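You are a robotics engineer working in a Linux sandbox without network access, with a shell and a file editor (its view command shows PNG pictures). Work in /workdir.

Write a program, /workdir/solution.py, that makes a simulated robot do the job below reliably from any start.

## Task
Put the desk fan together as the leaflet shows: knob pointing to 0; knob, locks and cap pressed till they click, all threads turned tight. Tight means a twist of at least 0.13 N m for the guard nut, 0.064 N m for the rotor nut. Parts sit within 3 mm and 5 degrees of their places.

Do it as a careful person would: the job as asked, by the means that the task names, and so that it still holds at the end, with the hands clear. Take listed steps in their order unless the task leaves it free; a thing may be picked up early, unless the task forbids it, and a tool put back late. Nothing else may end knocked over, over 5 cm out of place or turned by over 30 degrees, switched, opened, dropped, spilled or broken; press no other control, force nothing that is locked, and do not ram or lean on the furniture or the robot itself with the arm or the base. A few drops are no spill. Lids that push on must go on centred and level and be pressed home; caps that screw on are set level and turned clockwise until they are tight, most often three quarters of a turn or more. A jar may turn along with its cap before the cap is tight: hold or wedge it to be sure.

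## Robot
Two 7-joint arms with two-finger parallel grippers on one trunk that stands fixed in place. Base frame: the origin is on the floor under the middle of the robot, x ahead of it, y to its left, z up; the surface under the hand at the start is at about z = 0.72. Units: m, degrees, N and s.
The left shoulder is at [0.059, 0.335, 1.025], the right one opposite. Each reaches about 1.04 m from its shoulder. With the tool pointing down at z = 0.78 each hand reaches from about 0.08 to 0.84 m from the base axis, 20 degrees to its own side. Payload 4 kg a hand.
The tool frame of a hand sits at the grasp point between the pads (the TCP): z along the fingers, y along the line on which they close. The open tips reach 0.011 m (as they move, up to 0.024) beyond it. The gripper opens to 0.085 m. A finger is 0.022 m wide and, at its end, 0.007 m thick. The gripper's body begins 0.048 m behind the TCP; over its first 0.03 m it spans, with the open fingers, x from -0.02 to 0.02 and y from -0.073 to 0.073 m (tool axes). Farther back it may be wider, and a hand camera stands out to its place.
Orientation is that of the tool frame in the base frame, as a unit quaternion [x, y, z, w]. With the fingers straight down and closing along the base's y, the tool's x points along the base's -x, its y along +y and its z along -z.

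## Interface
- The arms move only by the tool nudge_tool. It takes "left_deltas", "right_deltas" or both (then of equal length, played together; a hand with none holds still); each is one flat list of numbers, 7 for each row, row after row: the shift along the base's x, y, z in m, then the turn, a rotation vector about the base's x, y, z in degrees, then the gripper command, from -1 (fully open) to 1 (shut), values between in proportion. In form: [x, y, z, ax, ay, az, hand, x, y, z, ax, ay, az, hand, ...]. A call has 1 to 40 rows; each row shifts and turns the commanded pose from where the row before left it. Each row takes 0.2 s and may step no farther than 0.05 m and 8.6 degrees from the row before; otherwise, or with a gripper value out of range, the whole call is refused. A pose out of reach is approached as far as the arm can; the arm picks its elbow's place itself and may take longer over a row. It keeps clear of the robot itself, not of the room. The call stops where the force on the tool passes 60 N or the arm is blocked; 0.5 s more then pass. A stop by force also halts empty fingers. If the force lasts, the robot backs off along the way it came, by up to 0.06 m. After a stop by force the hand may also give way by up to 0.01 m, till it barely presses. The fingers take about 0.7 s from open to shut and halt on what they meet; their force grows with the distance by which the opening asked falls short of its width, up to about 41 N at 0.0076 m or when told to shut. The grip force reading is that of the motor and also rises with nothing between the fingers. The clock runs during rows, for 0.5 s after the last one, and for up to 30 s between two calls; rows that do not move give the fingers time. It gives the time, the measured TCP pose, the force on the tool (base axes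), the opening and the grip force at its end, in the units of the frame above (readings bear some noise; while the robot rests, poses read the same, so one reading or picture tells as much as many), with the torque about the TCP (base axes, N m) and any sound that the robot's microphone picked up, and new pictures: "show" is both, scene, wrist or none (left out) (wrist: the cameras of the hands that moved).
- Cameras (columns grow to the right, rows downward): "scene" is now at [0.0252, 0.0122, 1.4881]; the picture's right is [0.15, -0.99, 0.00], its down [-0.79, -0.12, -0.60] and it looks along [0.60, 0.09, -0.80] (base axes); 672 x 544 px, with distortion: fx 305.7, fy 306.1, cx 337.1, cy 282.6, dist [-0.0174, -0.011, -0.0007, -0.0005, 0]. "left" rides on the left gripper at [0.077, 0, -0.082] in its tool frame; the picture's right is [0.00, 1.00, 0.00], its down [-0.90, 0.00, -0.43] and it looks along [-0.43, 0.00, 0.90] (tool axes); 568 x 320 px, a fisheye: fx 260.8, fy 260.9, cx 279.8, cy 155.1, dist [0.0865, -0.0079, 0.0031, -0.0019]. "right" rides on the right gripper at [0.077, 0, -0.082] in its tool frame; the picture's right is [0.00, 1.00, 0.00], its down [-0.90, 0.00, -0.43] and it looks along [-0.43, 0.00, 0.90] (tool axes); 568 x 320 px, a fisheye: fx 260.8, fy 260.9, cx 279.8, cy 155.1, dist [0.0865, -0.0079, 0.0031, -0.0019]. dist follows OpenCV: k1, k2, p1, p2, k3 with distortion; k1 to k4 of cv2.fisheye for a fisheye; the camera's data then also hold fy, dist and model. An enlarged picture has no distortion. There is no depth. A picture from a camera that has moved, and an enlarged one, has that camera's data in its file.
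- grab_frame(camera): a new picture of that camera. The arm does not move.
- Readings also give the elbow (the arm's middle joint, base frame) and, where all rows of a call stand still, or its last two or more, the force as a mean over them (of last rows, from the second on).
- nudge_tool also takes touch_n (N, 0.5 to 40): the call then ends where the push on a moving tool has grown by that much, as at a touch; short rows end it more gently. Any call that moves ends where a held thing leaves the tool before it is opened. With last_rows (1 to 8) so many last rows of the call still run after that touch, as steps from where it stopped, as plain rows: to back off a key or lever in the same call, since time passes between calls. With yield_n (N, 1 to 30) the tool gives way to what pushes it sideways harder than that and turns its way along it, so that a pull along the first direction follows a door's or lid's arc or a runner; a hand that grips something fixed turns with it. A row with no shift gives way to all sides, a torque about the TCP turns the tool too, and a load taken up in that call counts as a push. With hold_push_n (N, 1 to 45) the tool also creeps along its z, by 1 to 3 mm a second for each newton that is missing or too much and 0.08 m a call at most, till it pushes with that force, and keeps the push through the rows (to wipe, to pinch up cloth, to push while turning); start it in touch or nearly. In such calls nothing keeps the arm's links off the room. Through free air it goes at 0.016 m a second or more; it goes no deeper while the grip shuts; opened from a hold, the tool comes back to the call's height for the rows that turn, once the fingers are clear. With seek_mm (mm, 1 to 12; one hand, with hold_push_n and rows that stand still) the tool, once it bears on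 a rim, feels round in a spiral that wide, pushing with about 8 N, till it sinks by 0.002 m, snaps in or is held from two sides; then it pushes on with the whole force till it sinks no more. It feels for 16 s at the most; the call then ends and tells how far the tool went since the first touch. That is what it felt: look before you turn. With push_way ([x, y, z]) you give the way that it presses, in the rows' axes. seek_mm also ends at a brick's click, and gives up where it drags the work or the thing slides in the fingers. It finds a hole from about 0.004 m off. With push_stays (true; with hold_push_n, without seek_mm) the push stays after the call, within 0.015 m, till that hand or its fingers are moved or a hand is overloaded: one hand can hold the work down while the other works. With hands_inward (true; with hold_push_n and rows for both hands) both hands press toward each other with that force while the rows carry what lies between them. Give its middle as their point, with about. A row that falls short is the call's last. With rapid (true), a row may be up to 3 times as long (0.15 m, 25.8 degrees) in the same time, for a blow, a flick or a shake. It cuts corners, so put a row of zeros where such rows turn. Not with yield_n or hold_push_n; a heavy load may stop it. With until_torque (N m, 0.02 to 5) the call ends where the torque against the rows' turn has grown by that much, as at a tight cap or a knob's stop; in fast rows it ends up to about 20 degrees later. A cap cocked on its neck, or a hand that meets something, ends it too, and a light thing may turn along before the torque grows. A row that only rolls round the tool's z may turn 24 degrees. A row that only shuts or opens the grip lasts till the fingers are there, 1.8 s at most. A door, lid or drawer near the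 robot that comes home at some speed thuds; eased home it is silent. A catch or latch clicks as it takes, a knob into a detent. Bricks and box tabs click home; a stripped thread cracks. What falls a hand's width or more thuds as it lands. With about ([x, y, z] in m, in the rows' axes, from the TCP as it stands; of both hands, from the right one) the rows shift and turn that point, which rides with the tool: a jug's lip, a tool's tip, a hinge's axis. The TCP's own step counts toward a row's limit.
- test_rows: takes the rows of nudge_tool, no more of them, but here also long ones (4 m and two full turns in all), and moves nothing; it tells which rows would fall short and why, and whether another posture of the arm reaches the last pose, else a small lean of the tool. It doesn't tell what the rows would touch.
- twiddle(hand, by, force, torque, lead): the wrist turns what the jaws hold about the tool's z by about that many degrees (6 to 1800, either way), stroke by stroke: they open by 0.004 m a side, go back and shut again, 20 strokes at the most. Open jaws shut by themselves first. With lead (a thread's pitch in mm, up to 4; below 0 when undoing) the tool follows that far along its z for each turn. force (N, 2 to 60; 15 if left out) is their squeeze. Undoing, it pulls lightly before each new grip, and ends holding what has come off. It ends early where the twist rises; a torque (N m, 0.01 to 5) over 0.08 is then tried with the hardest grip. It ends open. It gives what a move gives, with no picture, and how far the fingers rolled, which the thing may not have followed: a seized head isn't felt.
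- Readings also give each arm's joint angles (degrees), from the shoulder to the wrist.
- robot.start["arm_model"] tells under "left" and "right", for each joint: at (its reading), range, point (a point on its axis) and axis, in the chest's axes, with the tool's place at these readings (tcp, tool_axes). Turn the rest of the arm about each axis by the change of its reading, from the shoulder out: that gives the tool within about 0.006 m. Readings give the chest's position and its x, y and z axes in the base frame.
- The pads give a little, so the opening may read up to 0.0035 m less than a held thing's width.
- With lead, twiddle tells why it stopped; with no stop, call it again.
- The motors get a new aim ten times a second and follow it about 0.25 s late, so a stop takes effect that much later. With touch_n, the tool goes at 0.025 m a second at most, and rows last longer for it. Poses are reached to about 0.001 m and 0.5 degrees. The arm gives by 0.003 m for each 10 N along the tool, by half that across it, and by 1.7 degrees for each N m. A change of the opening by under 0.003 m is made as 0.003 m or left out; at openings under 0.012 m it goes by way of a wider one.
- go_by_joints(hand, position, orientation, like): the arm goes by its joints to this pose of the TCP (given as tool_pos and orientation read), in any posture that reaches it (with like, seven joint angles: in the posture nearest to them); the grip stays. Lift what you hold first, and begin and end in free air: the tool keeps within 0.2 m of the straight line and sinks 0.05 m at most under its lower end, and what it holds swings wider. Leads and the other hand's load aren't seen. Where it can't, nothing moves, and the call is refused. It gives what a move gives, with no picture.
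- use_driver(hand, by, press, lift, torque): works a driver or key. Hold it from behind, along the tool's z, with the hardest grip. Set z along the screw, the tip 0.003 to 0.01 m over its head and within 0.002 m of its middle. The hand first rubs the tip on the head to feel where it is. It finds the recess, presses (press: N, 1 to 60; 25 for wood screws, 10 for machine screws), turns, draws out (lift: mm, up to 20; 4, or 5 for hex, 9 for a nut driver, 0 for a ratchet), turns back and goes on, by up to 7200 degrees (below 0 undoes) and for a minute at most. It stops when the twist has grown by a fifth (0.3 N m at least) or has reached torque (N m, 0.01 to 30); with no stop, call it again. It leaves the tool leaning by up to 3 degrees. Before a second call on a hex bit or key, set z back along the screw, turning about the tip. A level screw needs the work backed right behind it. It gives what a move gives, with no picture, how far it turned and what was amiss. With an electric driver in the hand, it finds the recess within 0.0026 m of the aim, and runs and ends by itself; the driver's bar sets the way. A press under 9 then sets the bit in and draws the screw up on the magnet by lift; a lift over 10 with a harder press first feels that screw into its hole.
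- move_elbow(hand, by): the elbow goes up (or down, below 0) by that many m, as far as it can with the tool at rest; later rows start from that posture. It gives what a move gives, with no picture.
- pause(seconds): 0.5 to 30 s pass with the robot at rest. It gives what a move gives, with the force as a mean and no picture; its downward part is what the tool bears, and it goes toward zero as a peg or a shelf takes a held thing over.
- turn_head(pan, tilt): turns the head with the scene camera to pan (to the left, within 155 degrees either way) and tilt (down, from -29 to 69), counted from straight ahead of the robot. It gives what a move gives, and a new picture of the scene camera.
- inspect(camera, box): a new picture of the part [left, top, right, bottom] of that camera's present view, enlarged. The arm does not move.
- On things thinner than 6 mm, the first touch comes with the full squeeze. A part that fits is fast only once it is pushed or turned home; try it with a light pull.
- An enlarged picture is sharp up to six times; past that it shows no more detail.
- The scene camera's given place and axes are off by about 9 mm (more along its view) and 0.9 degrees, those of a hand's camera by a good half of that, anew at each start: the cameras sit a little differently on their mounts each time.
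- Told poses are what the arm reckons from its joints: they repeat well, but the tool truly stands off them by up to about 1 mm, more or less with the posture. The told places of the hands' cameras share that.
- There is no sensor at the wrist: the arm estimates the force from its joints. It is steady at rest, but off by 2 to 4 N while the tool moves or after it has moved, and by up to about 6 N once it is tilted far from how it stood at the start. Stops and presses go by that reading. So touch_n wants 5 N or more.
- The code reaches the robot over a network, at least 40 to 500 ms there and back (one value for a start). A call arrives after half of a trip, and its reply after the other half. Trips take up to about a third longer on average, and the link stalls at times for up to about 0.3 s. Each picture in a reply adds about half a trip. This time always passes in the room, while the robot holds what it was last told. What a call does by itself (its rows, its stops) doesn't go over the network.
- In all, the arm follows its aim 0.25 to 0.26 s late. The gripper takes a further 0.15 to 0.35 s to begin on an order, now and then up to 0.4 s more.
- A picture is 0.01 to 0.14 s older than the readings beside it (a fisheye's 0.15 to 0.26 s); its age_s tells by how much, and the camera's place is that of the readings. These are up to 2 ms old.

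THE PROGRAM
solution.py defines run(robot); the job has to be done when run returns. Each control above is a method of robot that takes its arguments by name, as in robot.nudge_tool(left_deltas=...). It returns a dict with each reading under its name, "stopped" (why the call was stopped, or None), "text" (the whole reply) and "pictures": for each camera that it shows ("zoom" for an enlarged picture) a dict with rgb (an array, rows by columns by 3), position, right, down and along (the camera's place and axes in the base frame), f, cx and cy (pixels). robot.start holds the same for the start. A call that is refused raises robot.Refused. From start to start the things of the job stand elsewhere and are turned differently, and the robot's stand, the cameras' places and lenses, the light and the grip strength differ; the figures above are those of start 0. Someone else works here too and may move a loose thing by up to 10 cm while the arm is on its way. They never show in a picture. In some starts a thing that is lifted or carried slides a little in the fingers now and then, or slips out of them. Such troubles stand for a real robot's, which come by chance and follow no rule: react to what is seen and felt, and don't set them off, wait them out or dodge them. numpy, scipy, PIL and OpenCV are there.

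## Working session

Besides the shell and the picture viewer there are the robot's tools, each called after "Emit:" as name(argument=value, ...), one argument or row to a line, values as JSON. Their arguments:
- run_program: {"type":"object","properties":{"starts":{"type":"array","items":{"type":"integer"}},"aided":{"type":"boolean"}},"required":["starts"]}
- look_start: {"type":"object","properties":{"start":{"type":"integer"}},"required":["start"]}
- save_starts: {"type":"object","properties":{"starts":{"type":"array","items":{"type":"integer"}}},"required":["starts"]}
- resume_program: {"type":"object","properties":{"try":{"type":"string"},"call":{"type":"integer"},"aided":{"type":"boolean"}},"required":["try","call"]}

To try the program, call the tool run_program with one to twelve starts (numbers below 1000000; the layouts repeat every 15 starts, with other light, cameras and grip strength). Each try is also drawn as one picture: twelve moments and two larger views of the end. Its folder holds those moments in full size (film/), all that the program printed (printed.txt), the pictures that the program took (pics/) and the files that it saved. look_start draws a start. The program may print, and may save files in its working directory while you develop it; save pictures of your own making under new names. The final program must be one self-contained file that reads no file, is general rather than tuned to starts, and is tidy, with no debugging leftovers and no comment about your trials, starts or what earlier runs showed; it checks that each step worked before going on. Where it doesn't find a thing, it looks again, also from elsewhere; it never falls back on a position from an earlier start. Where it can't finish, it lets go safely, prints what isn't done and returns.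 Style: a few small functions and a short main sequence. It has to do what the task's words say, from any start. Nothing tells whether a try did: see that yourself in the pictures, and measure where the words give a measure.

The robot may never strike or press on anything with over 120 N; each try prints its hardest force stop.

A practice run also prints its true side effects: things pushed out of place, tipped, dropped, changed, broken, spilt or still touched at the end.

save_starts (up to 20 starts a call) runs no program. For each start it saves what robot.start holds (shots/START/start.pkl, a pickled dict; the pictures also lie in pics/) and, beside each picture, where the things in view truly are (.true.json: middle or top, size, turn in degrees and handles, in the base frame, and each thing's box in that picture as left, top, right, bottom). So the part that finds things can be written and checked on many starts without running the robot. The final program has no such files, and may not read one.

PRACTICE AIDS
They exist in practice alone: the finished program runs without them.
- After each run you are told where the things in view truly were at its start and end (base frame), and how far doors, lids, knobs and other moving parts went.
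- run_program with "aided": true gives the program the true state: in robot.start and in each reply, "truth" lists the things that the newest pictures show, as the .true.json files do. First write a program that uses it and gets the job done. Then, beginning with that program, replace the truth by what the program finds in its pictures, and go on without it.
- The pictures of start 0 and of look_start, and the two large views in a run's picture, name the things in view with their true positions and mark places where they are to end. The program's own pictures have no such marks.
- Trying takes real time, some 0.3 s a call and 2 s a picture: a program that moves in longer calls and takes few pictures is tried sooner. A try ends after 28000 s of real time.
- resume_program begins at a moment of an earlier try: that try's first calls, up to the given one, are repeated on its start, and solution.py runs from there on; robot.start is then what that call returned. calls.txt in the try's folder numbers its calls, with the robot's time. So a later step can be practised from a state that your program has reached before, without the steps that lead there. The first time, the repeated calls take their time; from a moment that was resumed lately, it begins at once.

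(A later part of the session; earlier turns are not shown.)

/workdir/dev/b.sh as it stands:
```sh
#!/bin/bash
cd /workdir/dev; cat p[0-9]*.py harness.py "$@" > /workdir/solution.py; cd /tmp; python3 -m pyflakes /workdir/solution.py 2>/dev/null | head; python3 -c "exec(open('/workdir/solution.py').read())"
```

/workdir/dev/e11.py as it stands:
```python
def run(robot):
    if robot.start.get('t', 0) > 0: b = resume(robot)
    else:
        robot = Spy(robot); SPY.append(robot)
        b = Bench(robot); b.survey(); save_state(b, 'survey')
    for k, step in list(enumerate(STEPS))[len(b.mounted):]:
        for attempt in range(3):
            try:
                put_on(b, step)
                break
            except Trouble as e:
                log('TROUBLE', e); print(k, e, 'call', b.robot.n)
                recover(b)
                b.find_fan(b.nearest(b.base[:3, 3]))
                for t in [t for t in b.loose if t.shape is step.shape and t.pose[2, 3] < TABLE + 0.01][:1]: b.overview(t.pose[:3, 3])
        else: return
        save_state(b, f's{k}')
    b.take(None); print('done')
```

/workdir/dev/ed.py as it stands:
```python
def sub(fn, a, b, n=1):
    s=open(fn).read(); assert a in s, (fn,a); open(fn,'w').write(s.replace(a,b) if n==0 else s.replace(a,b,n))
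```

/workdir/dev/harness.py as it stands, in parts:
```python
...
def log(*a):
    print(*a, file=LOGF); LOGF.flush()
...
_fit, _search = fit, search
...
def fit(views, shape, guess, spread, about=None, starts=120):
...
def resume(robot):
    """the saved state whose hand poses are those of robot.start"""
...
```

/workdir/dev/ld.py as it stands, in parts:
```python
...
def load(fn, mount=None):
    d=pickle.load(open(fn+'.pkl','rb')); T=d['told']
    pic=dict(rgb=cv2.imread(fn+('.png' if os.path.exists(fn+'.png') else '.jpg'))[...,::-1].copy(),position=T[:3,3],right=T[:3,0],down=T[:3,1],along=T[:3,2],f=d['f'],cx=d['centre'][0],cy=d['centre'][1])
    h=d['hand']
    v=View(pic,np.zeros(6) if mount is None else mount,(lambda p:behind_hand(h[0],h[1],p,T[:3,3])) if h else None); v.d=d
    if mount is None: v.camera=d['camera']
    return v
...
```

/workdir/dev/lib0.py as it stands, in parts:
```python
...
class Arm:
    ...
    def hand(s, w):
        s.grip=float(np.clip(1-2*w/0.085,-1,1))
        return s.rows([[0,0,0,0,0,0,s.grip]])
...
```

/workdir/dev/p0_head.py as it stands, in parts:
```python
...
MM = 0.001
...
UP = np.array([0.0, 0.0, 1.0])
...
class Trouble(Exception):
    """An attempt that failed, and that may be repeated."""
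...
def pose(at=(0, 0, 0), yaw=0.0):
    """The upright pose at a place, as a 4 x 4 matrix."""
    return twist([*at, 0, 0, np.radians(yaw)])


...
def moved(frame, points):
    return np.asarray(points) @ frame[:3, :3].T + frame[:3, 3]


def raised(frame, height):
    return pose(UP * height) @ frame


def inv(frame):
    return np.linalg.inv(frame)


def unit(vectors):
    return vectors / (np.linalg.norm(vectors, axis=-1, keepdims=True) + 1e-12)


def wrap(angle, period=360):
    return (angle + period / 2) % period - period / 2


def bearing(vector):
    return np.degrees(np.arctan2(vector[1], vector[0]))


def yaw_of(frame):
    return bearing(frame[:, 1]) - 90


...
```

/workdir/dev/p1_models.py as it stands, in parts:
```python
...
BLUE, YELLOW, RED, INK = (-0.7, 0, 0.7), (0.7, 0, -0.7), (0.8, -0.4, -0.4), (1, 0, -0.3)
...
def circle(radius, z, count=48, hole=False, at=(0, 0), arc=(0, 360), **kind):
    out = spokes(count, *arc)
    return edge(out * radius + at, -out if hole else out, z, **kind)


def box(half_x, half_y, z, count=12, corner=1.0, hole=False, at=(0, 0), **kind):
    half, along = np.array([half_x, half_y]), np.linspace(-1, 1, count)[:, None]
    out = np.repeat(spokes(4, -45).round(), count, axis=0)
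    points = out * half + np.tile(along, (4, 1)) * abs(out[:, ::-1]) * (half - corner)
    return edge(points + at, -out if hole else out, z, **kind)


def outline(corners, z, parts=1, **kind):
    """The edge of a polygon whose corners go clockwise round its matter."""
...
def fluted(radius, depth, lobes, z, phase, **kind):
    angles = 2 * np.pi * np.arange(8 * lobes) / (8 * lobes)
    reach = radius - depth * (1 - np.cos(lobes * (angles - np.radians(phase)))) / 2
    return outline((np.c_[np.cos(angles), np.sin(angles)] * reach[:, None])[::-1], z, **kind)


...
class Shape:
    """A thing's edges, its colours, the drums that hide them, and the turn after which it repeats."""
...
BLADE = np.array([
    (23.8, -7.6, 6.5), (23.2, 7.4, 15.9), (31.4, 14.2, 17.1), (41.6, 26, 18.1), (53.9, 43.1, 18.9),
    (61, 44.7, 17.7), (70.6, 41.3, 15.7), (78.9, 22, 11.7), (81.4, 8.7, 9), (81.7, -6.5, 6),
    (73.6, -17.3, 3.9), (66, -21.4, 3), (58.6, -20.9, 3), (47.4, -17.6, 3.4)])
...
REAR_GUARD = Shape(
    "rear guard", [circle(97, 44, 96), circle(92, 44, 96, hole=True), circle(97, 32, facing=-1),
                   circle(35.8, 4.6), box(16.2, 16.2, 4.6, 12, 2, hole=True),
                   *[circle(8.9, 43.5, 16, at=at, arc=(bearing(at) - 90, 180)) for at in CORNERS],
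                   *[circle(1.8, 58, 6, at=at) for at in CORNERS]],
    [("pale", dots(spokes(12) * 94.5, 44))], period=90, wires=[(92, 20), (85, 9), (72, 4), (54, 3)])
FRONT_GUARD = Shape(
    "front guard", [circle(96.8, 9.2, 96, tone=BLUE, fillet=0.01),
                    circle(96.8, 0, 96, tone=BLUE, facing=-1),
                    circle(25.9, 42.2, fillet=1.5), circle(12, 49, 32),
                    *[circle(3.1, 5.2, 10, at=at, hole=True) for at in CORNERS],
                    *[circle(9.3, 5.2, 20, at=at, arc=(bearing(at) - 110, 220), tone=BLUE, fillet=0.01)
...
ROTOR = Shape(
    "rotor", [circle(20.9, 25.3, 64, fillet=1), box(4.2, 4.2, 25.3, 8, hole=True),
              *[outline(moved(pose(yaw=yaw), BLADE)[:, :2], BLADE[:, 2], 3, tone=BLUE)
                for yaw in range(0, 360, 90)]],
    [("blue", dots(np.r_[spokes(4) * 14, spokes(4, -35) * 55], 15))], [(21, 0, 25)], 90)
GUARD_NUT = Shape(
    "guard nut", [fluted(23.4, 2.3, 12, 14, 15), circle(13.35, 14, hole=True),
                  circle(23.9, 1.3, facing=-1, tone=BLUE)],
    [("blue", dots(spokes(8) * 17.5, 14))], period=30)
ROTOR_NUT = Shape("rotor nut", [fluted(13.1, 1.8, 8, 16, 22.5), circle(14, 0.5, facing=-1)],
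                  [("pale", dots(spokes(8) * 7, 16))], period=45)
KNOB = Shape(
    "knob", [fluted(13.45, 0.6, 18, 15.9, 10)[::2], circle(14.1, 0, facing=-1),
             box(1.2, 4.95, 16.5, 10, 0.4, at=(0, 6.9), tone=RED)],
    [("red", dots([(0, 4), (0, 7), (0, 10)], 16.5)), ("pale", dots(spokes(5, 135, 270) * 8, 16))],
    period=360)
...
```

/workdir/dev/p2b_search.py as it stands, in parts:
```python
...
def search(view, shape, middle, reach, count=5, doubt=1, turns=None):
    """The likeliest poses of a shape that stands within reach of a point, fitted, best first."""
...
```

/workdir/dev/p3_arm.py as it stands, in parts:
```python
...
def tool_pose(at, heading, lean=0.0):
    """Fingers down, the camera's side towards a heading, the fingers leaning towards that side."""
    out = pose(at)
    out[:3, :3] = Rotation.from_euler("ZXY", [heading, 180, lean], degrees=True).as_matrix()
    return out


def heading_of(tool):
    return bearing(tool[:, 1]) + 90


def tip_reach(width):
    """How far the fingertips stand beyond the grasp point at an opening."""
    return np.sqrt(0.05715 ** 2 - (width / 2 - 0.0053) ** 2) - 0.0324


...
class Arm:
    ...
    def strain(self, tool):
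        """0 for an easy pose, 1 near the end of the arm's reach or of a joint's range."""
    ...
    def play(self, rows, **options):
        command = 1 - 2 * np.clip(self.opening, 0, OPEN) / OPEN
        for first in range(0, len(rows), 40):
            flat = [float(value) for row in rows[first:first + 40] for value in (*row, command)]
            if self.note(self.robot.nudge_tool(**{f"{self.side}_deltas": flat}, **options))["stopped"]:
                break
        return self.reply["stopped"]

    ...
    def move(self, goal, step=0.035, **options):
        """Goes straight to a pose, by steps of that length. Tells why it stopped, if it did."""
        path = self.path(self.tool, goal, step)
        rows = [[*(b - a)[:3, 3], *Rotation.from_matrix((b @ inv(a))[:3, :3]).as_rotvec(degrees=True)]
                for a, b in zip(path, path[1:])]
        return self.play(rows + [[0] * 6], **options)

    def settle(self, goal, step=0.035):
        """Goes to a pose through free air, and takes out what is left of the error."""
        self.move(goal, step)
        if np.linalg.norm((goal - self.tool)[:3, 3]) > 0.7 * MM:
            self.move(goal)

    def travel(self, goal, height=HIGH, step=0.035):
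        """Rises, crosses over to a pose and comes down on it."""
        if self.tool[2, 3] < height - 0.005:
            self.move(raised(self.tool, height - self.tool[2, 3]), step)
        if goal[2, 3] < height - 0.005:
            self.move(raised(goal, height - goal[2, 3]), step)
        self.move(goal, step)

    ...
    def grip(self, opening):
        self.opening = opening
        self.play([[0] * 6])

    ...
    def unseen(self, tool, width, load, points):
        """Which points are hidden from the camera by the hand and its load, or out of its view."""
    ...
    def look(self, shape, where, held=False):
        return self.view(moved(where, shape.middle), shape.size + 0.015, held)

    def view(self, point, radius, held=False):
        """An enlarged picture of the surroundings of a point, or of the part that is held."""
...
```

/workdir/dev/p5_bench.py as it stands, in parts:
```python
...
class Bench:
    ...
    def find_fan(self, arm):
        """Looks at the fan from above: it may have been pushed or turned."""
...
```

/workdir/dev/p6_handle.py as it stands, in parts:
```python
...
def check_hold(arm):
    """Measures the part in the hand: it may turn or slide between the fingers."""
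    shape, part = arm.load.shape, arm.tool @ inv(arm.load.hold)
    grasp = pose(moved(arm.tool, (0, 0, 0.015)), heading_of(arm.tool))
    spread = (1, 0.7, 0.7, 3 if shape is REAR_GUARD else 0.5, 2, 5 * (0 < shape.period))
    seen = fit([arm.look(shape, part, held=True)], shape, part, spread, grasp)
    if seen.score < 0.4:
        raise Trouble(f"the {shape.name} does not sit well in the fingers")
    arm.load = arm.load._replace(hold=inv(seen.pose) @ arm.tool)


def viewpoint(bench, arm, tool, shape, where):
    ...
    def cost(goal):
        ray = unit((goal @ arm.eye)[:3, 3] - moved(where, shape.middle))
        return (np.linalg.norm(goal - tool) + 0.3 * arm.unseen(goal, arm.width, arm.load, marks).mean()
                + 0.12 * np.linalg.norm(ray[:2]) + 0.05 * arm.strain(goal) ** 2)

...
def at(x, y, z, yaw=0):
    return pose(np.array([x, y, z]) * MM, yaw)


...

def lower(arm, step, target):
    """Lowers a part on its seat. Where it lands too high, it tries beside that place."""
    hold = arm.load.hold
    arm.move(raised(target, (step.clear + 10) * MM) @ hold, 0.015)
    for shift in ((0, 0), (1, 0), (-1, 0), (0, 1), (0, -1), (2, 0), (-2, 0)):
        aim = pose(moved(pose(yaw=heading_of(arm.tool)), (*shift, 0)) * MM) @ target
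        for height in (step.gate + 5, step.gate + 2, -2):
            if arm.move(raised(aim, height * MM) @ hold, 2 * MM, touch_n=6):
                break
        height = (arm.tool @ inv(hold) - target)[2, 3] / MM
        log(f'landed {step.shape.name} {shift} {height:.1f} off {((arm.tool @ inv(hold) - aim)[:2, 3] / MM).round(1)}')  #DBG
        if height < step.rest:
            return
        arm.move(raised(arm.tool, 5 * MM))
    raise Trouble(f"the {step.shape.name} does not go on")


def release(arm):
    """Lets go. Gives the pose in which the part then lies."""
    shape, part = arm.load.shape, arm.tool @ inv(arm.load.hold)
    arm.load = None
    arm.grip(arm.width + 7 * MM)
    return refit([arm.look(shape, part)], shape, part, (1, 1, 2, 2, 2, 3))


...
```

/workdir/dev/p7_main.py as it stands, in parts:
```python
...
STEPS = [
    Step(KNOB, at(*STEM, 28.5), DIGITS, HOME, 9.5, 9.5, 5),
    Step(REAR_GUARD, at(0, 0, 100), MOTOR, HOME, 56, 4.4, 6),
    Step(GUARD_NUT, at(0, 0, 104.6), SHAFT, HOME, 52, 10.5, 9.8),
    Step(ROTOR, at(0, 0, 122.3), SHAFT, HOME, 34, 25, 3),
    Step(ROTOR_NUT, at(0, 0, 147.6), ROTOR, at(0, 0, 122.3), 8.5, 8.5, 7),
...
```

View /tmp/m.png

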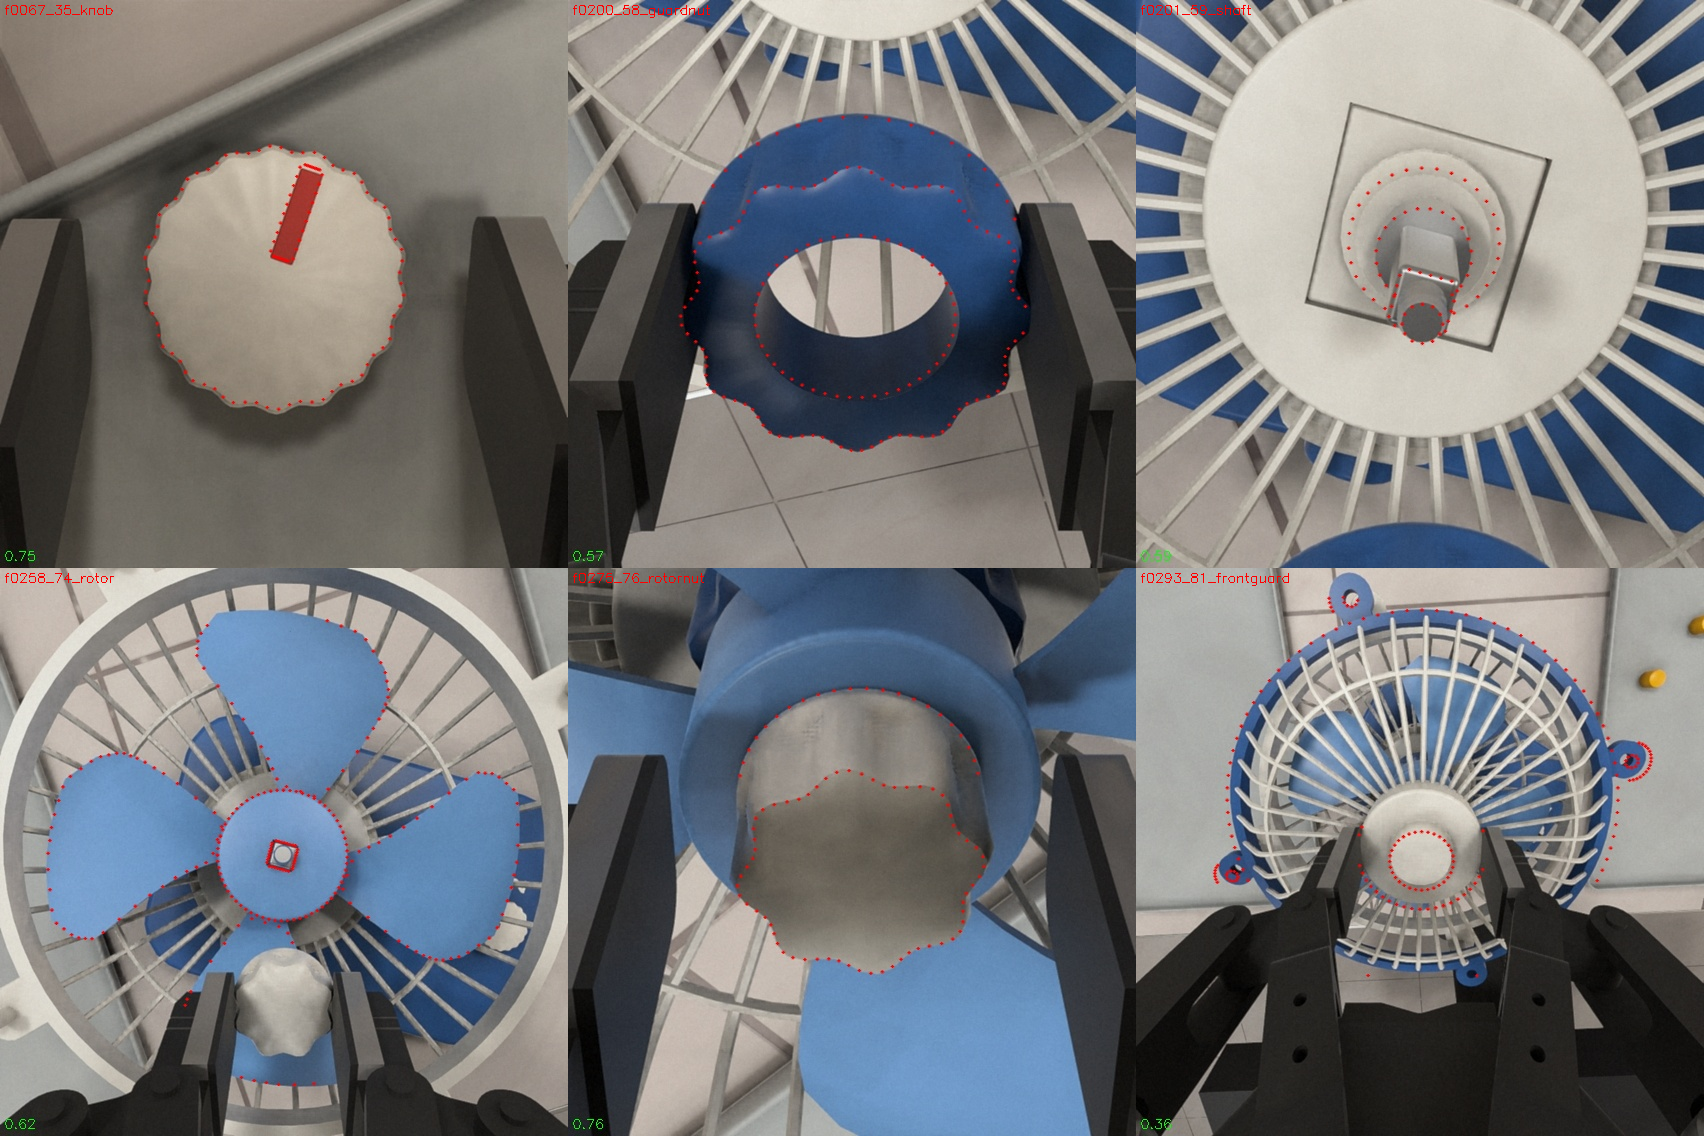

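```bash
cd /workdir/dev; cat > /tmp/t.py <<'E'
exec(open('/workdir/dev/ld.py').read())
import re
def pairs(name, runs):
    for r in runs:
        L=[l for l in open(f'/workdir/runs/{r}/log.txt') if l.startswith(('fit','plan'))]
        for i,l in enumerate(L):
            if l.startswith('plan '+name+' cost'):
                try:
                    m=[re.match(r'fit f(\d+)_\S+ \S+ \(([-\d.]+),([-\d.]+),([-\d.]+)\) yaw (\S+)',x) for x in L[i+1:i+3]]
                    x,y,z,yaw=map(float,m[1].groups()[1:])
                except Exception: continue
                if z<730: yield [load(f'/workdir/runs/{r}/v{k.group(1)}') for k in m], pose((x/1e3,y/1e3,0.724),yaw), re.search(r'lean (\S+)',l).group(1)
R=['017_start20','017_start3','017_start7','017_start13','014_start20','014_start3','014_start7']
def ev(name, shapes):
    P=list(pairs(name,R)); print(name,[p[2] for p in P])
    for k,sh in shapes.items():
        F=[_fit(v,sh,T,(1,1,2,0,0,1)) for v,T,_ in P]; G=[_fit(v[1:],sh,T,(3,3,3,0,0,1)) for v,T,_ in P]
        print(' ',k,np.round([f.pose[2,3]*1e3-724 for f in F],1),round(np.mean([f.score for f in F]),2),np.round([f.pose[2,3]*1e3-724 for f in G],1))
def knob(R,f,z=16): return Shape('',[fluted(R,0.6,18,z,10,fillet=f)[::2],circle(14.1,0,facing=-1),box(1.2,4.95,16.5,10,0.4,at=(0,6.9),tone=RED)],period=360)
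ev('knob',{'old':KNOB,**{(R,f):knob(R,f) for R in (13.8,14.0) for f in (0.5,1,1.5)}})
def rn(R,f,z,Rb=14): return Shape('',[fluted(R,1.8,8,z,22.5,fillet=f),circle(Rb,0.5,facing=-1)],period=45)
ev('rotor nut',{'old':ROTOR_NUT,**{(R,f,z):rn(R,f,z) for R in (12.9,13.1) for f,z in ((0,15.5),(0,16))}})
def ro(dz,f=1,R=20.9): return Shape('',[circle(R,25.3+dz,64,fillet=f),box(4.2,4.2,25.3+dz,8,hole=True),*[outline(moved(pose(yaw=yaw),BLADE)[:,:2],BLADE[:,2]+dz,3,tone=BLUE) for yaw in range(0,360,90)]],drums=[(21,0,25)],period=90)
ev('rotor',{'old':ROTOR,.7:ro(.7)})
ev('guard nut',{'old':GUARD_NUT}); ev('front guard',{'old':FRONT_GUARD}); ev('rear guard',{'old':REAR_GUARD})
E
python3 /tmp/t.py
```

```text
knob ['30', '30', '20', '20', '20', '30', '20', '20']
  old [ 2.2  2.   0.5  1.4  0.1  0.3 -0.6  0.9] 0.83 [0.3 0.1 0.6 0.9 0.6 0.2 0.4 0.7]
  (13.8, 0.5) [-0.3 -0.1  0.1  0.8 -0.6  0.8 -0.7  0.8] 0.82 [ 1.3  1.1 -0.1  0.2 -0.2  1.2 -0.6  0.1]
  (13.8, 1) [ 0.   0.3  0.6  1.3 -0.1  1.1 -0.4  0.9] 0.82 [1.7 1.5 0.5 0.8 0.4 1.6 0.1 0.6]
  (13.8, 1.5) [ 0.4  0.1  1.   1.7  0.3 -0.6 -0.2  1.2] 0.82 [-1.4  1.9  1.2  1.3  0.8  0.2  0.5  1. ]
  (14.0, 0.5) [-1.9 -0.5 -0.7  0.1 -1.2 -0.1 -1.3  0.2] 0.82 [-0.2 -0.4 -0.7 -0.4 -0.8 -0.3 -1.1 -0.5]
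  (14.0, 1) [-1.5 -0.2 -0.2  0.5 -0.7  0.2 -1.   0.5] 0.83 [ 0.2 -0.  -0.2  0.1 -0.2  0.1 -0.5 -0. ]
  (14.0, 1.5) [-1.2  0.2  0.3  1.  -0.3  0.5 -0.7  0.8] 0.84 [0.6 0.4 0.4 0.5 0.3 0.5 0.  0.4]
rotor nut ['20', '20', '20', '0']
  old [-0.7  0.5 -0.7 -0.5] 0.79 [-0.2 -0.4 -0.8 -0.8]
  (12.9, 0, 15.5) [0.9 1.9 0.9 0.6] 0.72 [1.9 1.3 1.3 0.8]
  (12.9, 0, 16) [0.4 1.4 0.6 0.1] 0.71 [1.7 1.1 0.9 0.2]
  (13.1, 0, 15.5) [-0.4  0.9 -0.2 -0.1] 0.8 [ 0.3  0.1 -0.2 -0.2]
  (13.1, 0, 16) [-0.7  0.5 -0.7 -0.5] 0.79 [-0.2 -0.4 -0.8 -0.8]
rotor ['20', '20', '20', '20']
  old [1.5 1.2 1.4 1.5] 0.71 [1.5 1.2 1.4 1.5]
  0.7 [0.8 0.6 0.7 0.8] 0.71 [0.9 0.5 0.7 0.9]
guard nut ['0', '0', '0', '0']
  old [-0.3  0.2  0.1 -0.4] 0.76 [ 0.  -0.2  0.1 -0.3]
front guard ['10', '10', '10', '10', '10', '10', '10', '10', '10', '10', '10', '10']
  old [0.4 0.4 0.5 0.2 0.2 0.3 0.5 0.9 0.4 0.1 0.4 0.4] 0.81 [0.3 0.1 0.5 0.3 0.1 0.3 0.5 0.9 0.3 0.2 0.5 0.4]
rear guard ['0', '0', '0', '0', '0', '0']
  old [ 0.3  0.   0.6  0.2 -0.   0.6] 0.84 [0.4 0.1 0.6 0.4 0.  0.7]
```

```bash
cd /workdir/dev; python3 - <<'E'
exec(open('ed.py').read())
sub('p1_models.py','fluted(13.45, 0.6, 18, 15.9, 10)[::2]','fluted(14, 0.6, 18, 16, 10, fillet=1.5)[::2]')
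sub('p1_models.py','fluted(13.1, 1.8, 8, 16, 22.5)','fluted(13.1, 1.8, 8, 15.6, 22.5)')
sub('p1_models.py','circle(20.9, 25.3, 64, fillet=1), box(4.2, 4.2, 25.3, 8, hole=True)','circle(20.9, 26.2, 64, fillet=1), box(4.2, 4.2, 26.2, 8, hole=True)')
s=open('p1_models.py').read()
import re
m=re.search(r'BLADE = np.array\(\[(.*?)\]\)',s,re.S); pts=eval('['+m.group(1)+']')
pts=[(x,y,round(z+1,1)) for x,y,z in pts]; f=lambda p:'('+', '.join(f'{v:g}' for v in p)+')'
s=s[:m.start(1)]+'\n    '+',\n    '.join(', '.join(map(f,pts[i:i+5])) for i in range(0,14,5))+s[m.end(1):]
open('p1_models.py','w').write(s)
sub('p7_main.py','at(0, 0, 122.3)','at(0, 0, 122.2)',0)
sub('p7_main.py','at(0, 0, 147.6), ROTOR, at(0, 0, 122.2), 8.5, 8.5, 7','at(0, 0, 148.3), ROTOR, at(0, 0, 122.2), 8, 8, 6.8')
sub('p7_main.py','9.5, 9.5, 5)','9.5, 9.5, 5.5)')
sub('p6_handle.py','''    spread = (1, 0.7, 0.7, 3 if shape is REAR_GUARD else 0.5, 2, 5 * (0 < shape.period))
    seen = fit([arm.look(shape, part, held=True)], shape, part, spread, grasp)
    if seen.score < 0.4:
''','''    view, free = arm.look(shape, part, held=True), (1, 1, 1, 1 + 4 * (shape is REAR_GUARD), 1, shape.period > 0)
    seen, slid = (fit([view], shape, part, np.multiply(spread, free), grasp)
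                  for spread in ((0.7, 0.7, 0.5, 0.5, 1, 3), (4, 1, 4, 0.7, 5, 8)))
    if slid.score > seen.score + 0.03:
        seen = fit([view], shape, slid.pose, np.multiply((1, 0.7, 1.5, 0.5, 2, 3), free), grasp)
    if seen.score < 0.45:
''')
sub('p6_handle.py','''        return (np.linalg.norm(goal - tool) + 0.3 * arm.unseen(goal, arm.width, arm.load, marks).mean()
                + 0.12 * np.linalg.norm(ray[:2]) + 0.05 * arm.strain(goal) ** 2)''','''        hid = arm.unseen(goal, arm.width, arm.load, marks).mean()
        return (np.linalg.norm(goal - tool) + 0.3 * hid + 2 * max(hid - 0.5, 0)
                + 0.12 * np.linalg.norm(ray[:2]) + 0.05 * arm.strain(goal) ** 2)''')
s=open('p6_handle.py').read(); i=s.index('def lower('); j=s.index('def release(')
s=s[:i]+'''def lower(arm, step, target):
    """Lowers a part on its seat. Where it lands too high, it tries beside that place."""
    arm.move(raised(target, (step.clear + 10) * MM) @ arm.load.hold, 0.015)
    for shift in ((0, 0), (0, 0), (1.2, 0), (-1.2, 0), (0, 1.2), (0, -1.2)):
        aim = pose(moved(pose(yaw=heading_of(arm.tool)), (*shift, 0)) * MM) @ target
        for height in (step.gate + 5, step.gate + 2, -2):
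            touched = arm.move(raised(aim, height * MM) @ arm.load.hold, 2 * MM, touch_n=6)
            if height != step.gate + 2:
                check_hold(arm)
            if touched:
                break
        height = (arm.tool @ inv(arm.load.hold) - target)[2, 3] / MM
        log(f'landed {step.shape.name} {shift} {height:.1f} off {((arm.tool @ inv(arm.load.hold) - aim)[:2, 3] / MM).round(1)}')  #DBG
        if height < step.rest:
            return
        arm.move(raised(arm.tool, 5 * MM))
    raise Trouble(f"the {step.shape.name} does not go on")


'''+s[j:]
open('p6_handle.py','w').write(s)
s=open('e11.py').read()
s=s.replace("b = resume(robot)\n","b = resume(robot); experiment(b)\n")
open('e12.py','w').write('''def experiment(b):
    arm = b.arms[0]; target = b.base @ STEPS[4].seat
    tool = tool_pose(target[:3, 3] + UP * (0.005 + tip_reach(0.028)), bearing(target[:3, 3] - arm.shoulder))
    arm.opening = 0.042; arm.travel(raised(tool, 0.03)); arm.settle(tool)
    nut = fit([arm.look(ROTOR_NUT, target)], ROTOR_NUT, target, (1, 1, 1, 0, 0, 20)).pose
    tool = pose(tool[:3, 3] * 0) @ tool_pose([*nut[:2, 3], tool[2, 3]], heading_of(tool) + wrap(yaw_of(nut) - heading_of(tool), 45)); arm.settle(tool)
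    arm.grip(0); guard = b.base @ b.mounted[1][1]
    for d in [0] + [-0.5] * 0 + [1] * 16 + [-1] * 3 + [-3] * 8 + [3] * 9:
        arm.play([[0, 0, 0, 0, 0, -d], [0] * 6, [0] * 6])
        nut = _fit([arm.look(ROTOR_NUT, nut)], ROTOR_NUT, nut, (1, 1, 0.5, 0, 0, 3)).pose
        guard = _fit([arm.view(nut[:3, 3] + unit(arm.tool[:3, 0]) * 0.03, 0.13)], REAR_GUARD, guard, (1, 1, 0.5, 0, 0, 2)).pose
        log(f"X {d} h {heading_of(arm.tool):.1f} T {arm.reply['left_wrist_torque'][2]} nut {yaw_of(nut):.1f} guard {yaw_of(guard):.1f} w {arm.width}")
    arm.grip(0.042); b.find_fan(arm)
'''+s)
E
./b.sh e12.py
```

```text
(no output)
```

Emit:
resume_program(
  try="017_start20",
  call=279,
  aided=true,
)

```text
start 20: the program ran to its end; ended at 1173 s after 241 calls; force stops 0; side effects: none; picture: runs/018_start20/film.png
truly, at the start (base frame, m): desk fan base middle [0.585, 0.096, 0.798], turned -32.0 degrees; rear fan guard middle [0.552, 0.37, 0.753], turned -90.0 degrees; fan rotor middle [0.75, 0.405, 0.737], turned -45.0 degrees; front fan guard middle [0.552, -0.17, 0.748], turned -90.0 degrees; speed knob middle [0.771, -0.071, 0.732], turned -45.0 degrees; guard nut middle [0.705, 0.282, 0.731], turned -90.0 degrees; rotor nut middle [0.78, 0.282, 0.732], turned -90.0 degrees; guard lock middle [0.673, -0.093, 0.731], turned -166.0 degrees; guard lock middle [0.756, -0.3, 0.727], turned -129.0 degrees; guard lock middle [0.615, -0.304, 0.727], turned 111.0 degrees; guard lock middle [0.718, -0.133, 0.731], turned -70.0 degrees; centre cap middle [0.796, -0.242, 0.73], turned 153.0 degrees; guard draining tray middle [0.64, -0.17, 0.726], turned -90.0 degrees; rotor draining tray middle [0.64, 0.37, 0.726], turned -90.0 degrees
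truly, at the end (base frame, m): desk fan base middle [0.581, 0.097, 0.798], turned -41.0 degrees; rear fan guard middle [0.607, 0.127, 0.849], turned -131.0 degrees; fan rotor middle [0.607, 0.128, 0.855], turned -130.0 degrees; front fan guard middle [0.607, 0.127, 0.888], turned -34.0 degrees; speed knob middle [0.527, 0.035, 0.757], turned -40.0 degrees; guard nut middle [0.607, 0.127, 0.832], turned 163.0 degrees; rotor nut middle [0.607, 0.127, 0.876], turned -71.0 degrees; guard lock middle [0.779, -0.063, 0.727], turned -69.0 degrees; guard lock middle [0.889, -0.145, 0.738], turned 41.0 degrees; guard lock middle [0.615, -0.304, 0.728], turned 111.0 degrees; guard lock middle [0.734, -0.044, 0.727], turned -179.0 degrees; centre cap middle [0.523, -0.097, 0.733], turned -180.0 degrees; guard draining tray middle [0.684, -0.19, 0.734], turned -92.0 degrees; desk fan leaflet middle [0.984, -0.077, 0.853], turned -85.0 degrees; screwdriver middle [0.88, -0.369, 0.731], turned 84.0 degrees; right orange cabinet door middle [1.165, -0.165, 0.928], turned to 0.0 degrees (shut 0.0, open 150.0)
truly, parts that move: right pink door pivot pin slides from 0 (shut) to 8 (open) mm: -0 at the start, -0 to -0 on the way, -0 at the end; right orange cabinet door turns from 0 (shut) to 150 (open) degrees: 0 at the start, 0 to 0 on the way, 0 at the end
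6 the part slipped out of the fingers call 472
6 the lock is not where it was call 486
6 the lock does not sit well in the fingers call 506
```

```bash
cd /workdir/runs; cat > /workdir/dev/sm.sh <<'E'
#!/bin/bash
# sm.sh dir from : summary lines
sed -n "/${2:-.}/,/${3:-@@@}/p" /workdir/runs/$1/log.txt | grep -E "^(plan|landed|released|tightened|touch|pressed|TROUBLE|===|X ${X})|twidd.*stopped|heard|left the tool|hardest" | sed -E 's/ tilt \(-?0.0,-?0.0\)//g; s/\{.hand.*rolled:/ /; s/ strain.*room/ room/; s/p=.*q=\[[-0-9,]*\]//' | cut -c1-${W:-110}
E
chmod +x /workdir/dev/sm.sh; /workdir/dev/sm.sh 018_start20
```

```text
X 0 h -13.8 T -0.1 nut -13.7 guard -33.2 w 0.0269
X 1 h -14.5 T 0.01 nut -14.3 guard -33.3 w 0.0269
X 1 h -15.9 T 0.04 nut -15.4 guard -33.3 w 0.0269
X 1 h -16.4 T 0.04 nut -16.2 guard -33.3 w 0.0269
X 1 h -17.7 T -0.04 nut -17.4 guard -33.3 w 0.0269
X 1 h -18.4 T -0.04 nut -18.2 guard -33.3 w 0.0269
X 1 h -19.0 T 0.22 nut -18.7 guard -33.4 w 0.0269
X 1 h -20.1 T 0.15 nut -19.2 guard -33.8 w 0.0273
X 1 h -21.0 T 0.24 nut -19.5 guard -34.1 w 0.0273
X 1 h -22.1 T 0.3 nut -19.5 guard -34.2 w 0.0273
X 1 h -22.8 T 0.43 nut -19.9 guard -34.5 w 0.0273
X 1 h -24.0 T 0.44 nut -20.4 guard -35.1 w 0.0273
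X 1 h -24.8 T 0.33 nut -20.9 guard -35.7 w 0.0273
X 1 h -26.0 T 0.2 nut -21.6 guard -36.3 w 0.0277
X 1 h -26.7 T 0.47 nut -22.1 guard -36.7 w 0.0277
X 1 h -28.2 T 0.37 nut -23.0 guard -37.8 w 0.0277
X 1 h -28.8 T 0.44 nut -23.4 guard -38.1 w 0.0277
X -1 h -28.8 T 0.02 nut -23.4 guard -38.1 w 0.0277
X -1 h -28.2 T -0.15 nut -23.0 guard -38.0 w 0.0277
X -1 h -27.1 T -0.11 nut -23.0 guard -38.0 w 0.0277
X -3 h -24.1 T -0.09 nut -21.3 guard -38.0 w 0.0273
X -3 h -21.0 T -0.11 nut -19.0 guard -38.1 w 0.0273
X -3 h -18.3 T -0.08 nut -16.7 guard -38.1 w 0.0273
X -3 h -15.2 T -0.26 nut -14.1 guard -38.0 w 0.0273
X -3 h -12.2 T 0.05 nut -11.3 guard -38.0 w 0.0273
X -3 h -9.1 T 0.02 nut -8.2 guard -38.0 w 0.0273
X -3 h -6.3 T 0.01 nut -5.4 guard -38.0 w 0.0273
X -3 h -3.2 T 0.11 nut -2.4 guard -38.0 w 0.0273
X 3 h -5.6 T -0.02 nut -3.8 guard -38.0 w 0.0273
X 3 h -9.1 T -0.11 nut -6.9 guard -38.0 w 0.0273
X 3 h -11.8 T 0.0 nut -9.6 guard -38.0 w 0.0273
X 3 h -14.7 T -0.06 nut -12.5 guard -38.0 w 0.0273
X 3 h -17.7 T 0.0 nut -15.4 guard -38.1 w 0.0273
X 3 h -20.6 T 0.01 nut -18.4 guard -38.1 w 0.0273
X 3 h -23.8 T 0.11 nut -21.4 guard -38.1 w 0.0273
X 3 h -25.9 T 0.59 nut -23.5 guard -38.5 w 0.0273
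X 3 h -29.1 T 0.65 nut -25.3 guard -40.2 w 0.0273
plan front guard cost 0.02 left open 66 lean 10 roll -14 17 room 71.1 16.1 seat yaw 90
landed front guard (0, 0) 13.7 off [-0.1  0.3]
landed front guard (0, 0) 13.8 off [-0.6 -0.8]
landed front guard (1.2, 0) 13.3 off [-0.3 -0.2]
landed front guard (-1.2, 0) 13.6 off [ 0.5 -0.6]
landed front guard (0, 1.2) 7.7 off [-1.1  1.8]
landed front guard (0, -1.2) 0.3 off [0.6 0. ]
released front guard (-0.9,-0.8,0.2) yaw 0.2 tilt (0.1,-0.2)
=== s5 call 458 t=1038
plan lock cost 2.42 right open 30 lean 30 roll -3 -26 room 2.3 4.8 seat yaw 45
  #471 1069s nudge r   heard: thud
  #472 1070s nudge r   heard: thud stopped in row 4 (right hand): the held thing left the tool; the commanded 
TROUBLE the part slipped out of the fingers
plan lock cost 0.98 left open 30 lean 30 roll 5 27 room 19.5 4.8 seat yaw 75
TROUBLE the lock is not where it was
plan lock cost 0.94 left open 30 lean 20 roll 30 27 room 4.5 5.0 seat yaw 45
TROUBLE the lock does not sit well in the fingers
```

```bash
cd /workdir/runs; sed -n '/^plan front/,/^landed/p;/^plan lock cost 2.42/,/TROUBLE/p' 018_start20/log.txt | sed -E 's/ tilt \(-?0.0,-?0.0\)//g; s/ T=\[[^]]*\]//; s/ q=\[[-0-9,]*\]//' | grep -v go_by | cut -c1-150; ls 018_start20 | grep -E '^f04[2-7]' | tr '\n' ' '
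```

```text
plan front guard cost 0.02 left open 66 lean 10 roll -14 17 strain 0.00 0.00 room 71.1 16.1 seat yaw 90
  #401 966s nudge l  p=[551.3,-167.8,969.6] h=-60.4 F=[-0.5,-0.6,1.9] w=66.3 g=0.0
  #402 968s nudge l  p=[551.3,-167.8,847.4] h=-60.0 F=[0.3,0.6,0.1] w=66.3 g=0.1
fit f0403_03_frontguard 0.88 (552.2,-170.8,724.4) yaw 0.1 tilt (0.0,-0.2) moved [-0.4, 0.0, 0.1] 0.1
  #404 969s nudge l  p=[550.1,-167.8,847.2] h=-59.9 F=[1.2,-0.2,0.7] w=66.3 g=0.1
  #405 972s nudge l {'touch_n': 8} p=[549.8,-167.7,798.3] h=-59.9 F=[0.9,-0.1,2.3] w=66.3 g=0.0
  #406 975s nudge l {'touch_n': 7} p=[550.7,-168.3,778.1] h=-59.9 F=[-0.1,-0.1,2.9] w=66.3 g=0.0
fit f0407_04_frontguard 0.84 (552.3,-171.0,724.5) yaw 0.1 tilt (0.0,-0.2) moved [0.0, -0.1, 0.1] -0.0
  #408 977s nudge l  p=[550.3,-167.3,778.3] h=-59.9 F=[-0.1,-0.5,1.7] w=50.7 g=44.3
  #409 979s nudge l  p=[551.2,-167.3,808.4] h=-59.9 F=[0.8,-0.4,-1.2] w=50.7 g=44.2
fit f0410_05_frontguard 0.77 (552.5,-171.2,754.5) yaw 0.1 moved [-0.4, -0.9, -0.3] -0.0
fit f0410_06_frontguard 0.80 (552.5,-171.3,754.5) yaw 0.0 tilt (0.1,-0.2) moved [-0.4, -1.0, -0.3] -0.0
  #411 982s nudge l  p=[550.5,-168.3,958.0] h=-60.1 F=[-0.5,0.4,-0.2] w=50.7 g=43.9
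  #412 987s nudge l  p=[570.7,222.8,957.5] h=-3.8 F=[0.1,-0.2,0.0] w=50.3 g=42.5
  #413 988s nudge l  p=[569.8,220.9,942.6] h=-3.9 F=[-0.7,0.3,3.1] w=50.3 g=42.4
fit f0414_07_frontguard 0.30 (573.5,219.4,888.7) yaw 58.2 tilt (0.4,0.1) moved [-0.3, -0.3, -0.1] 2.0
fit f0414_08_frontguard 0.79 (574.7,220.3,883.7) yaw 57.9 tilt (-0.8,0.1) moved [0.8, 0.6, -5.1] 1.7
fit f0414_09_frontguard 0.79 (574.7,220.3,883.7) yaw 57.9 tilt (-0.8,0.1) moved [-0.0, 0.0, -0.0] 0.0
fit f0415_10_rearguard 0.63 (607.5,128.0,820.0) yaw -34.1 moved [0.3, 0.2, -0.0] 0.0
  #416 992s nudge l  p=[603.2,128.6,945.8] h=-6.1 F=[0.4,0.7,0.4] w=50.3 g=42.6
  #417 993s nudge l {'touch_n': 6} p=[603.3,128.6,942.0] h=-6.1 F=[1.1,0.1,0.8] w=50.3 g=42.9
fit f0418_11_frontguard 0.83 (607.2,127.9,883.4) yaw 55.8 tilt (0.1,-0.2) moved [-0.2, -0.2, 0.4] 0.1
fit f0418_12_frontguard 0.83 (607.2,127.9,883.6) yaw 55.8 tilt (0.0,-0.2) moved [-0.2, -0.2, 0.6] 0.1
  #419 995s nudge l {'touch_n': 6} p=[603.6,128.7,938.1] h=-6.0 F=[-0.4,-0.3,1.9] w=50.3 g=42.0
  #420 996s nudge l {'touch_n': 6} p=[603.8,129.4,936.1] h=-5.9 F=[-0.2,0.2,2.4] w=50.3 g=42.4 stopped in row 4 (left hand): the force on the tool cha
fit f0421_13_frontguard 0.84 (607.4,128.3,877.6) yaw 55.9 tilt (0.5,0.3) moved [-0.1, 0.1, 0.1] -0.1
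fit f0421_14_frontguard 0.85 (607.4,128.3,877.7) yaw 55.9 tilt (0.6,0.3) moved [-0.1, 0.1, 0.2] -0.1
landed front guard (0, 0) 13.7 off [-0.1  0.3]
plan lock cost 2.42 right open 30 lean 30 roll -3 -26 strain 0.00 0.40 room 2.3 4.8 seat yaw 45
  #459 1043s nudge l  p=[379.3,500.3,1039.5] h=30.1 F=[1.0,-1.3,1.0] w=85.0 g=0.0
  #461 1049s nudge r  p=[749.8,-300.0,969.6] h=0.0 F=[2.1,0.5,-2.4] w=30.0 g=0.1
  #462 1050s nudge r  p=[748.1,-301.9,820.8] h=0.1 F=[2.5,-0.7,-2.5] w=30.0 g=0.0
fit f0463_38_lock 0.81 (756.2,-301.9,720.2) yaw -0.0 moved [0.2, -0.9, 0.2] 0.0
  #464 1052s nudge r  p=[749.5,-301.7,820.8] h=-0.1 F=[1.6,0.3,-2.3] w=30.0 g=0.0
  #465 1055s nudge r {'touch_n': 8} p=[747.9,-302.3,770.6] h=0.0 F=[1.7,1.0,-0.6] w=30.0 g=0.0
  #466 1057s nudge r {'touch_n': 7} p=[748.3,-301.5,751.5] h=0.0 F=[2.2,0.3,-2.7] w=30.0 g=0.0
fit f0467_39_lock 0.84 (756.2,-301.9,720.5) yaw -0.0 moved [0.0, 0.0, 0.4] 0.0
  #468 1064s nudge r  p=[749.0,-301.5,752.4] h=-0.2 F=[3.7,1.1,-0.8] w=18.3 g=44.5
  #469 1065s nudge r  p=[749.1,-301.3,780.9] h=0.0 F=[2.1,0.8,-6.0] w=17.9 g=44.4
fit f0470_40_lock 0.47 (756.4,-302.8,750.0) yaw -0.0 tilt (0.0,0.5) moved [-0.7, -0.8, 0.0] 0.0
fit f0470_41_lock 0.69 (755.8,-303.3,750.5) yaw 0.0 tilt (1.8,0.6) moved [-1.3, -1.3, 0.6] 0.0
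fit f0470_42_lock 0.83 (755.8,-303.7,750.3) yaw 0.0 tilt (1.7,0.6) moved [-0.0, -0.4, -0.3] -0.0
  #471 1069s nudge r  p=[749.0,-302.0,965.0] h=-0.0 F=[2.5,-0.4,-3.1] w=15.6 g=44.3 heard: thud
  #472 1070s nudge r  p=[737.7,-243.2,964.5] h=1.3 F=[1.3,0.3,-2.3] w=0.0 g=36.2 heard: thud stopped in row 4 (right hand): the held thing left the to
TROUBLE the part slipped out of the fingers
f0421_13_frontguard.jpg f0421_14_frontguard.jpg f0424_15_frontguard.jpg f0424_16_frontguard.jpg f0427_17_frontguard.jpg f0427_18_frontguard.jpg f0430_19_frontguard.jpg f0430_20_frontguard.jpg f0433_21_frontguard.jpg f0433_22_frontguard.jpg f0436_23_frontguard.jpg f0436_24_frontguard.jpg f0439_25_frontguard.jpg f0439_26_frontguard.jpg f0442_27_frontguard.jpg f0442_28_frontguard.jpg f0445_29_frontguard.jpg f0445_30_frontguard.jpg f0445_31_frontguard.jpg f0448_32_frontguard.jpg f0448_33_frontguard.jpg f0451_34_frontguard.jpg f0451_35_frontguard.jpg f0453_36_frontguard.jpg f0457_37_frontguard.jpg f0463_38_lock.jpg f0467_39_lock.jpg f0470_40_lock.jpg f0470_41_lock.jpg f0470_42_lock.jpg f0477_43_frontguard.jpg 
```

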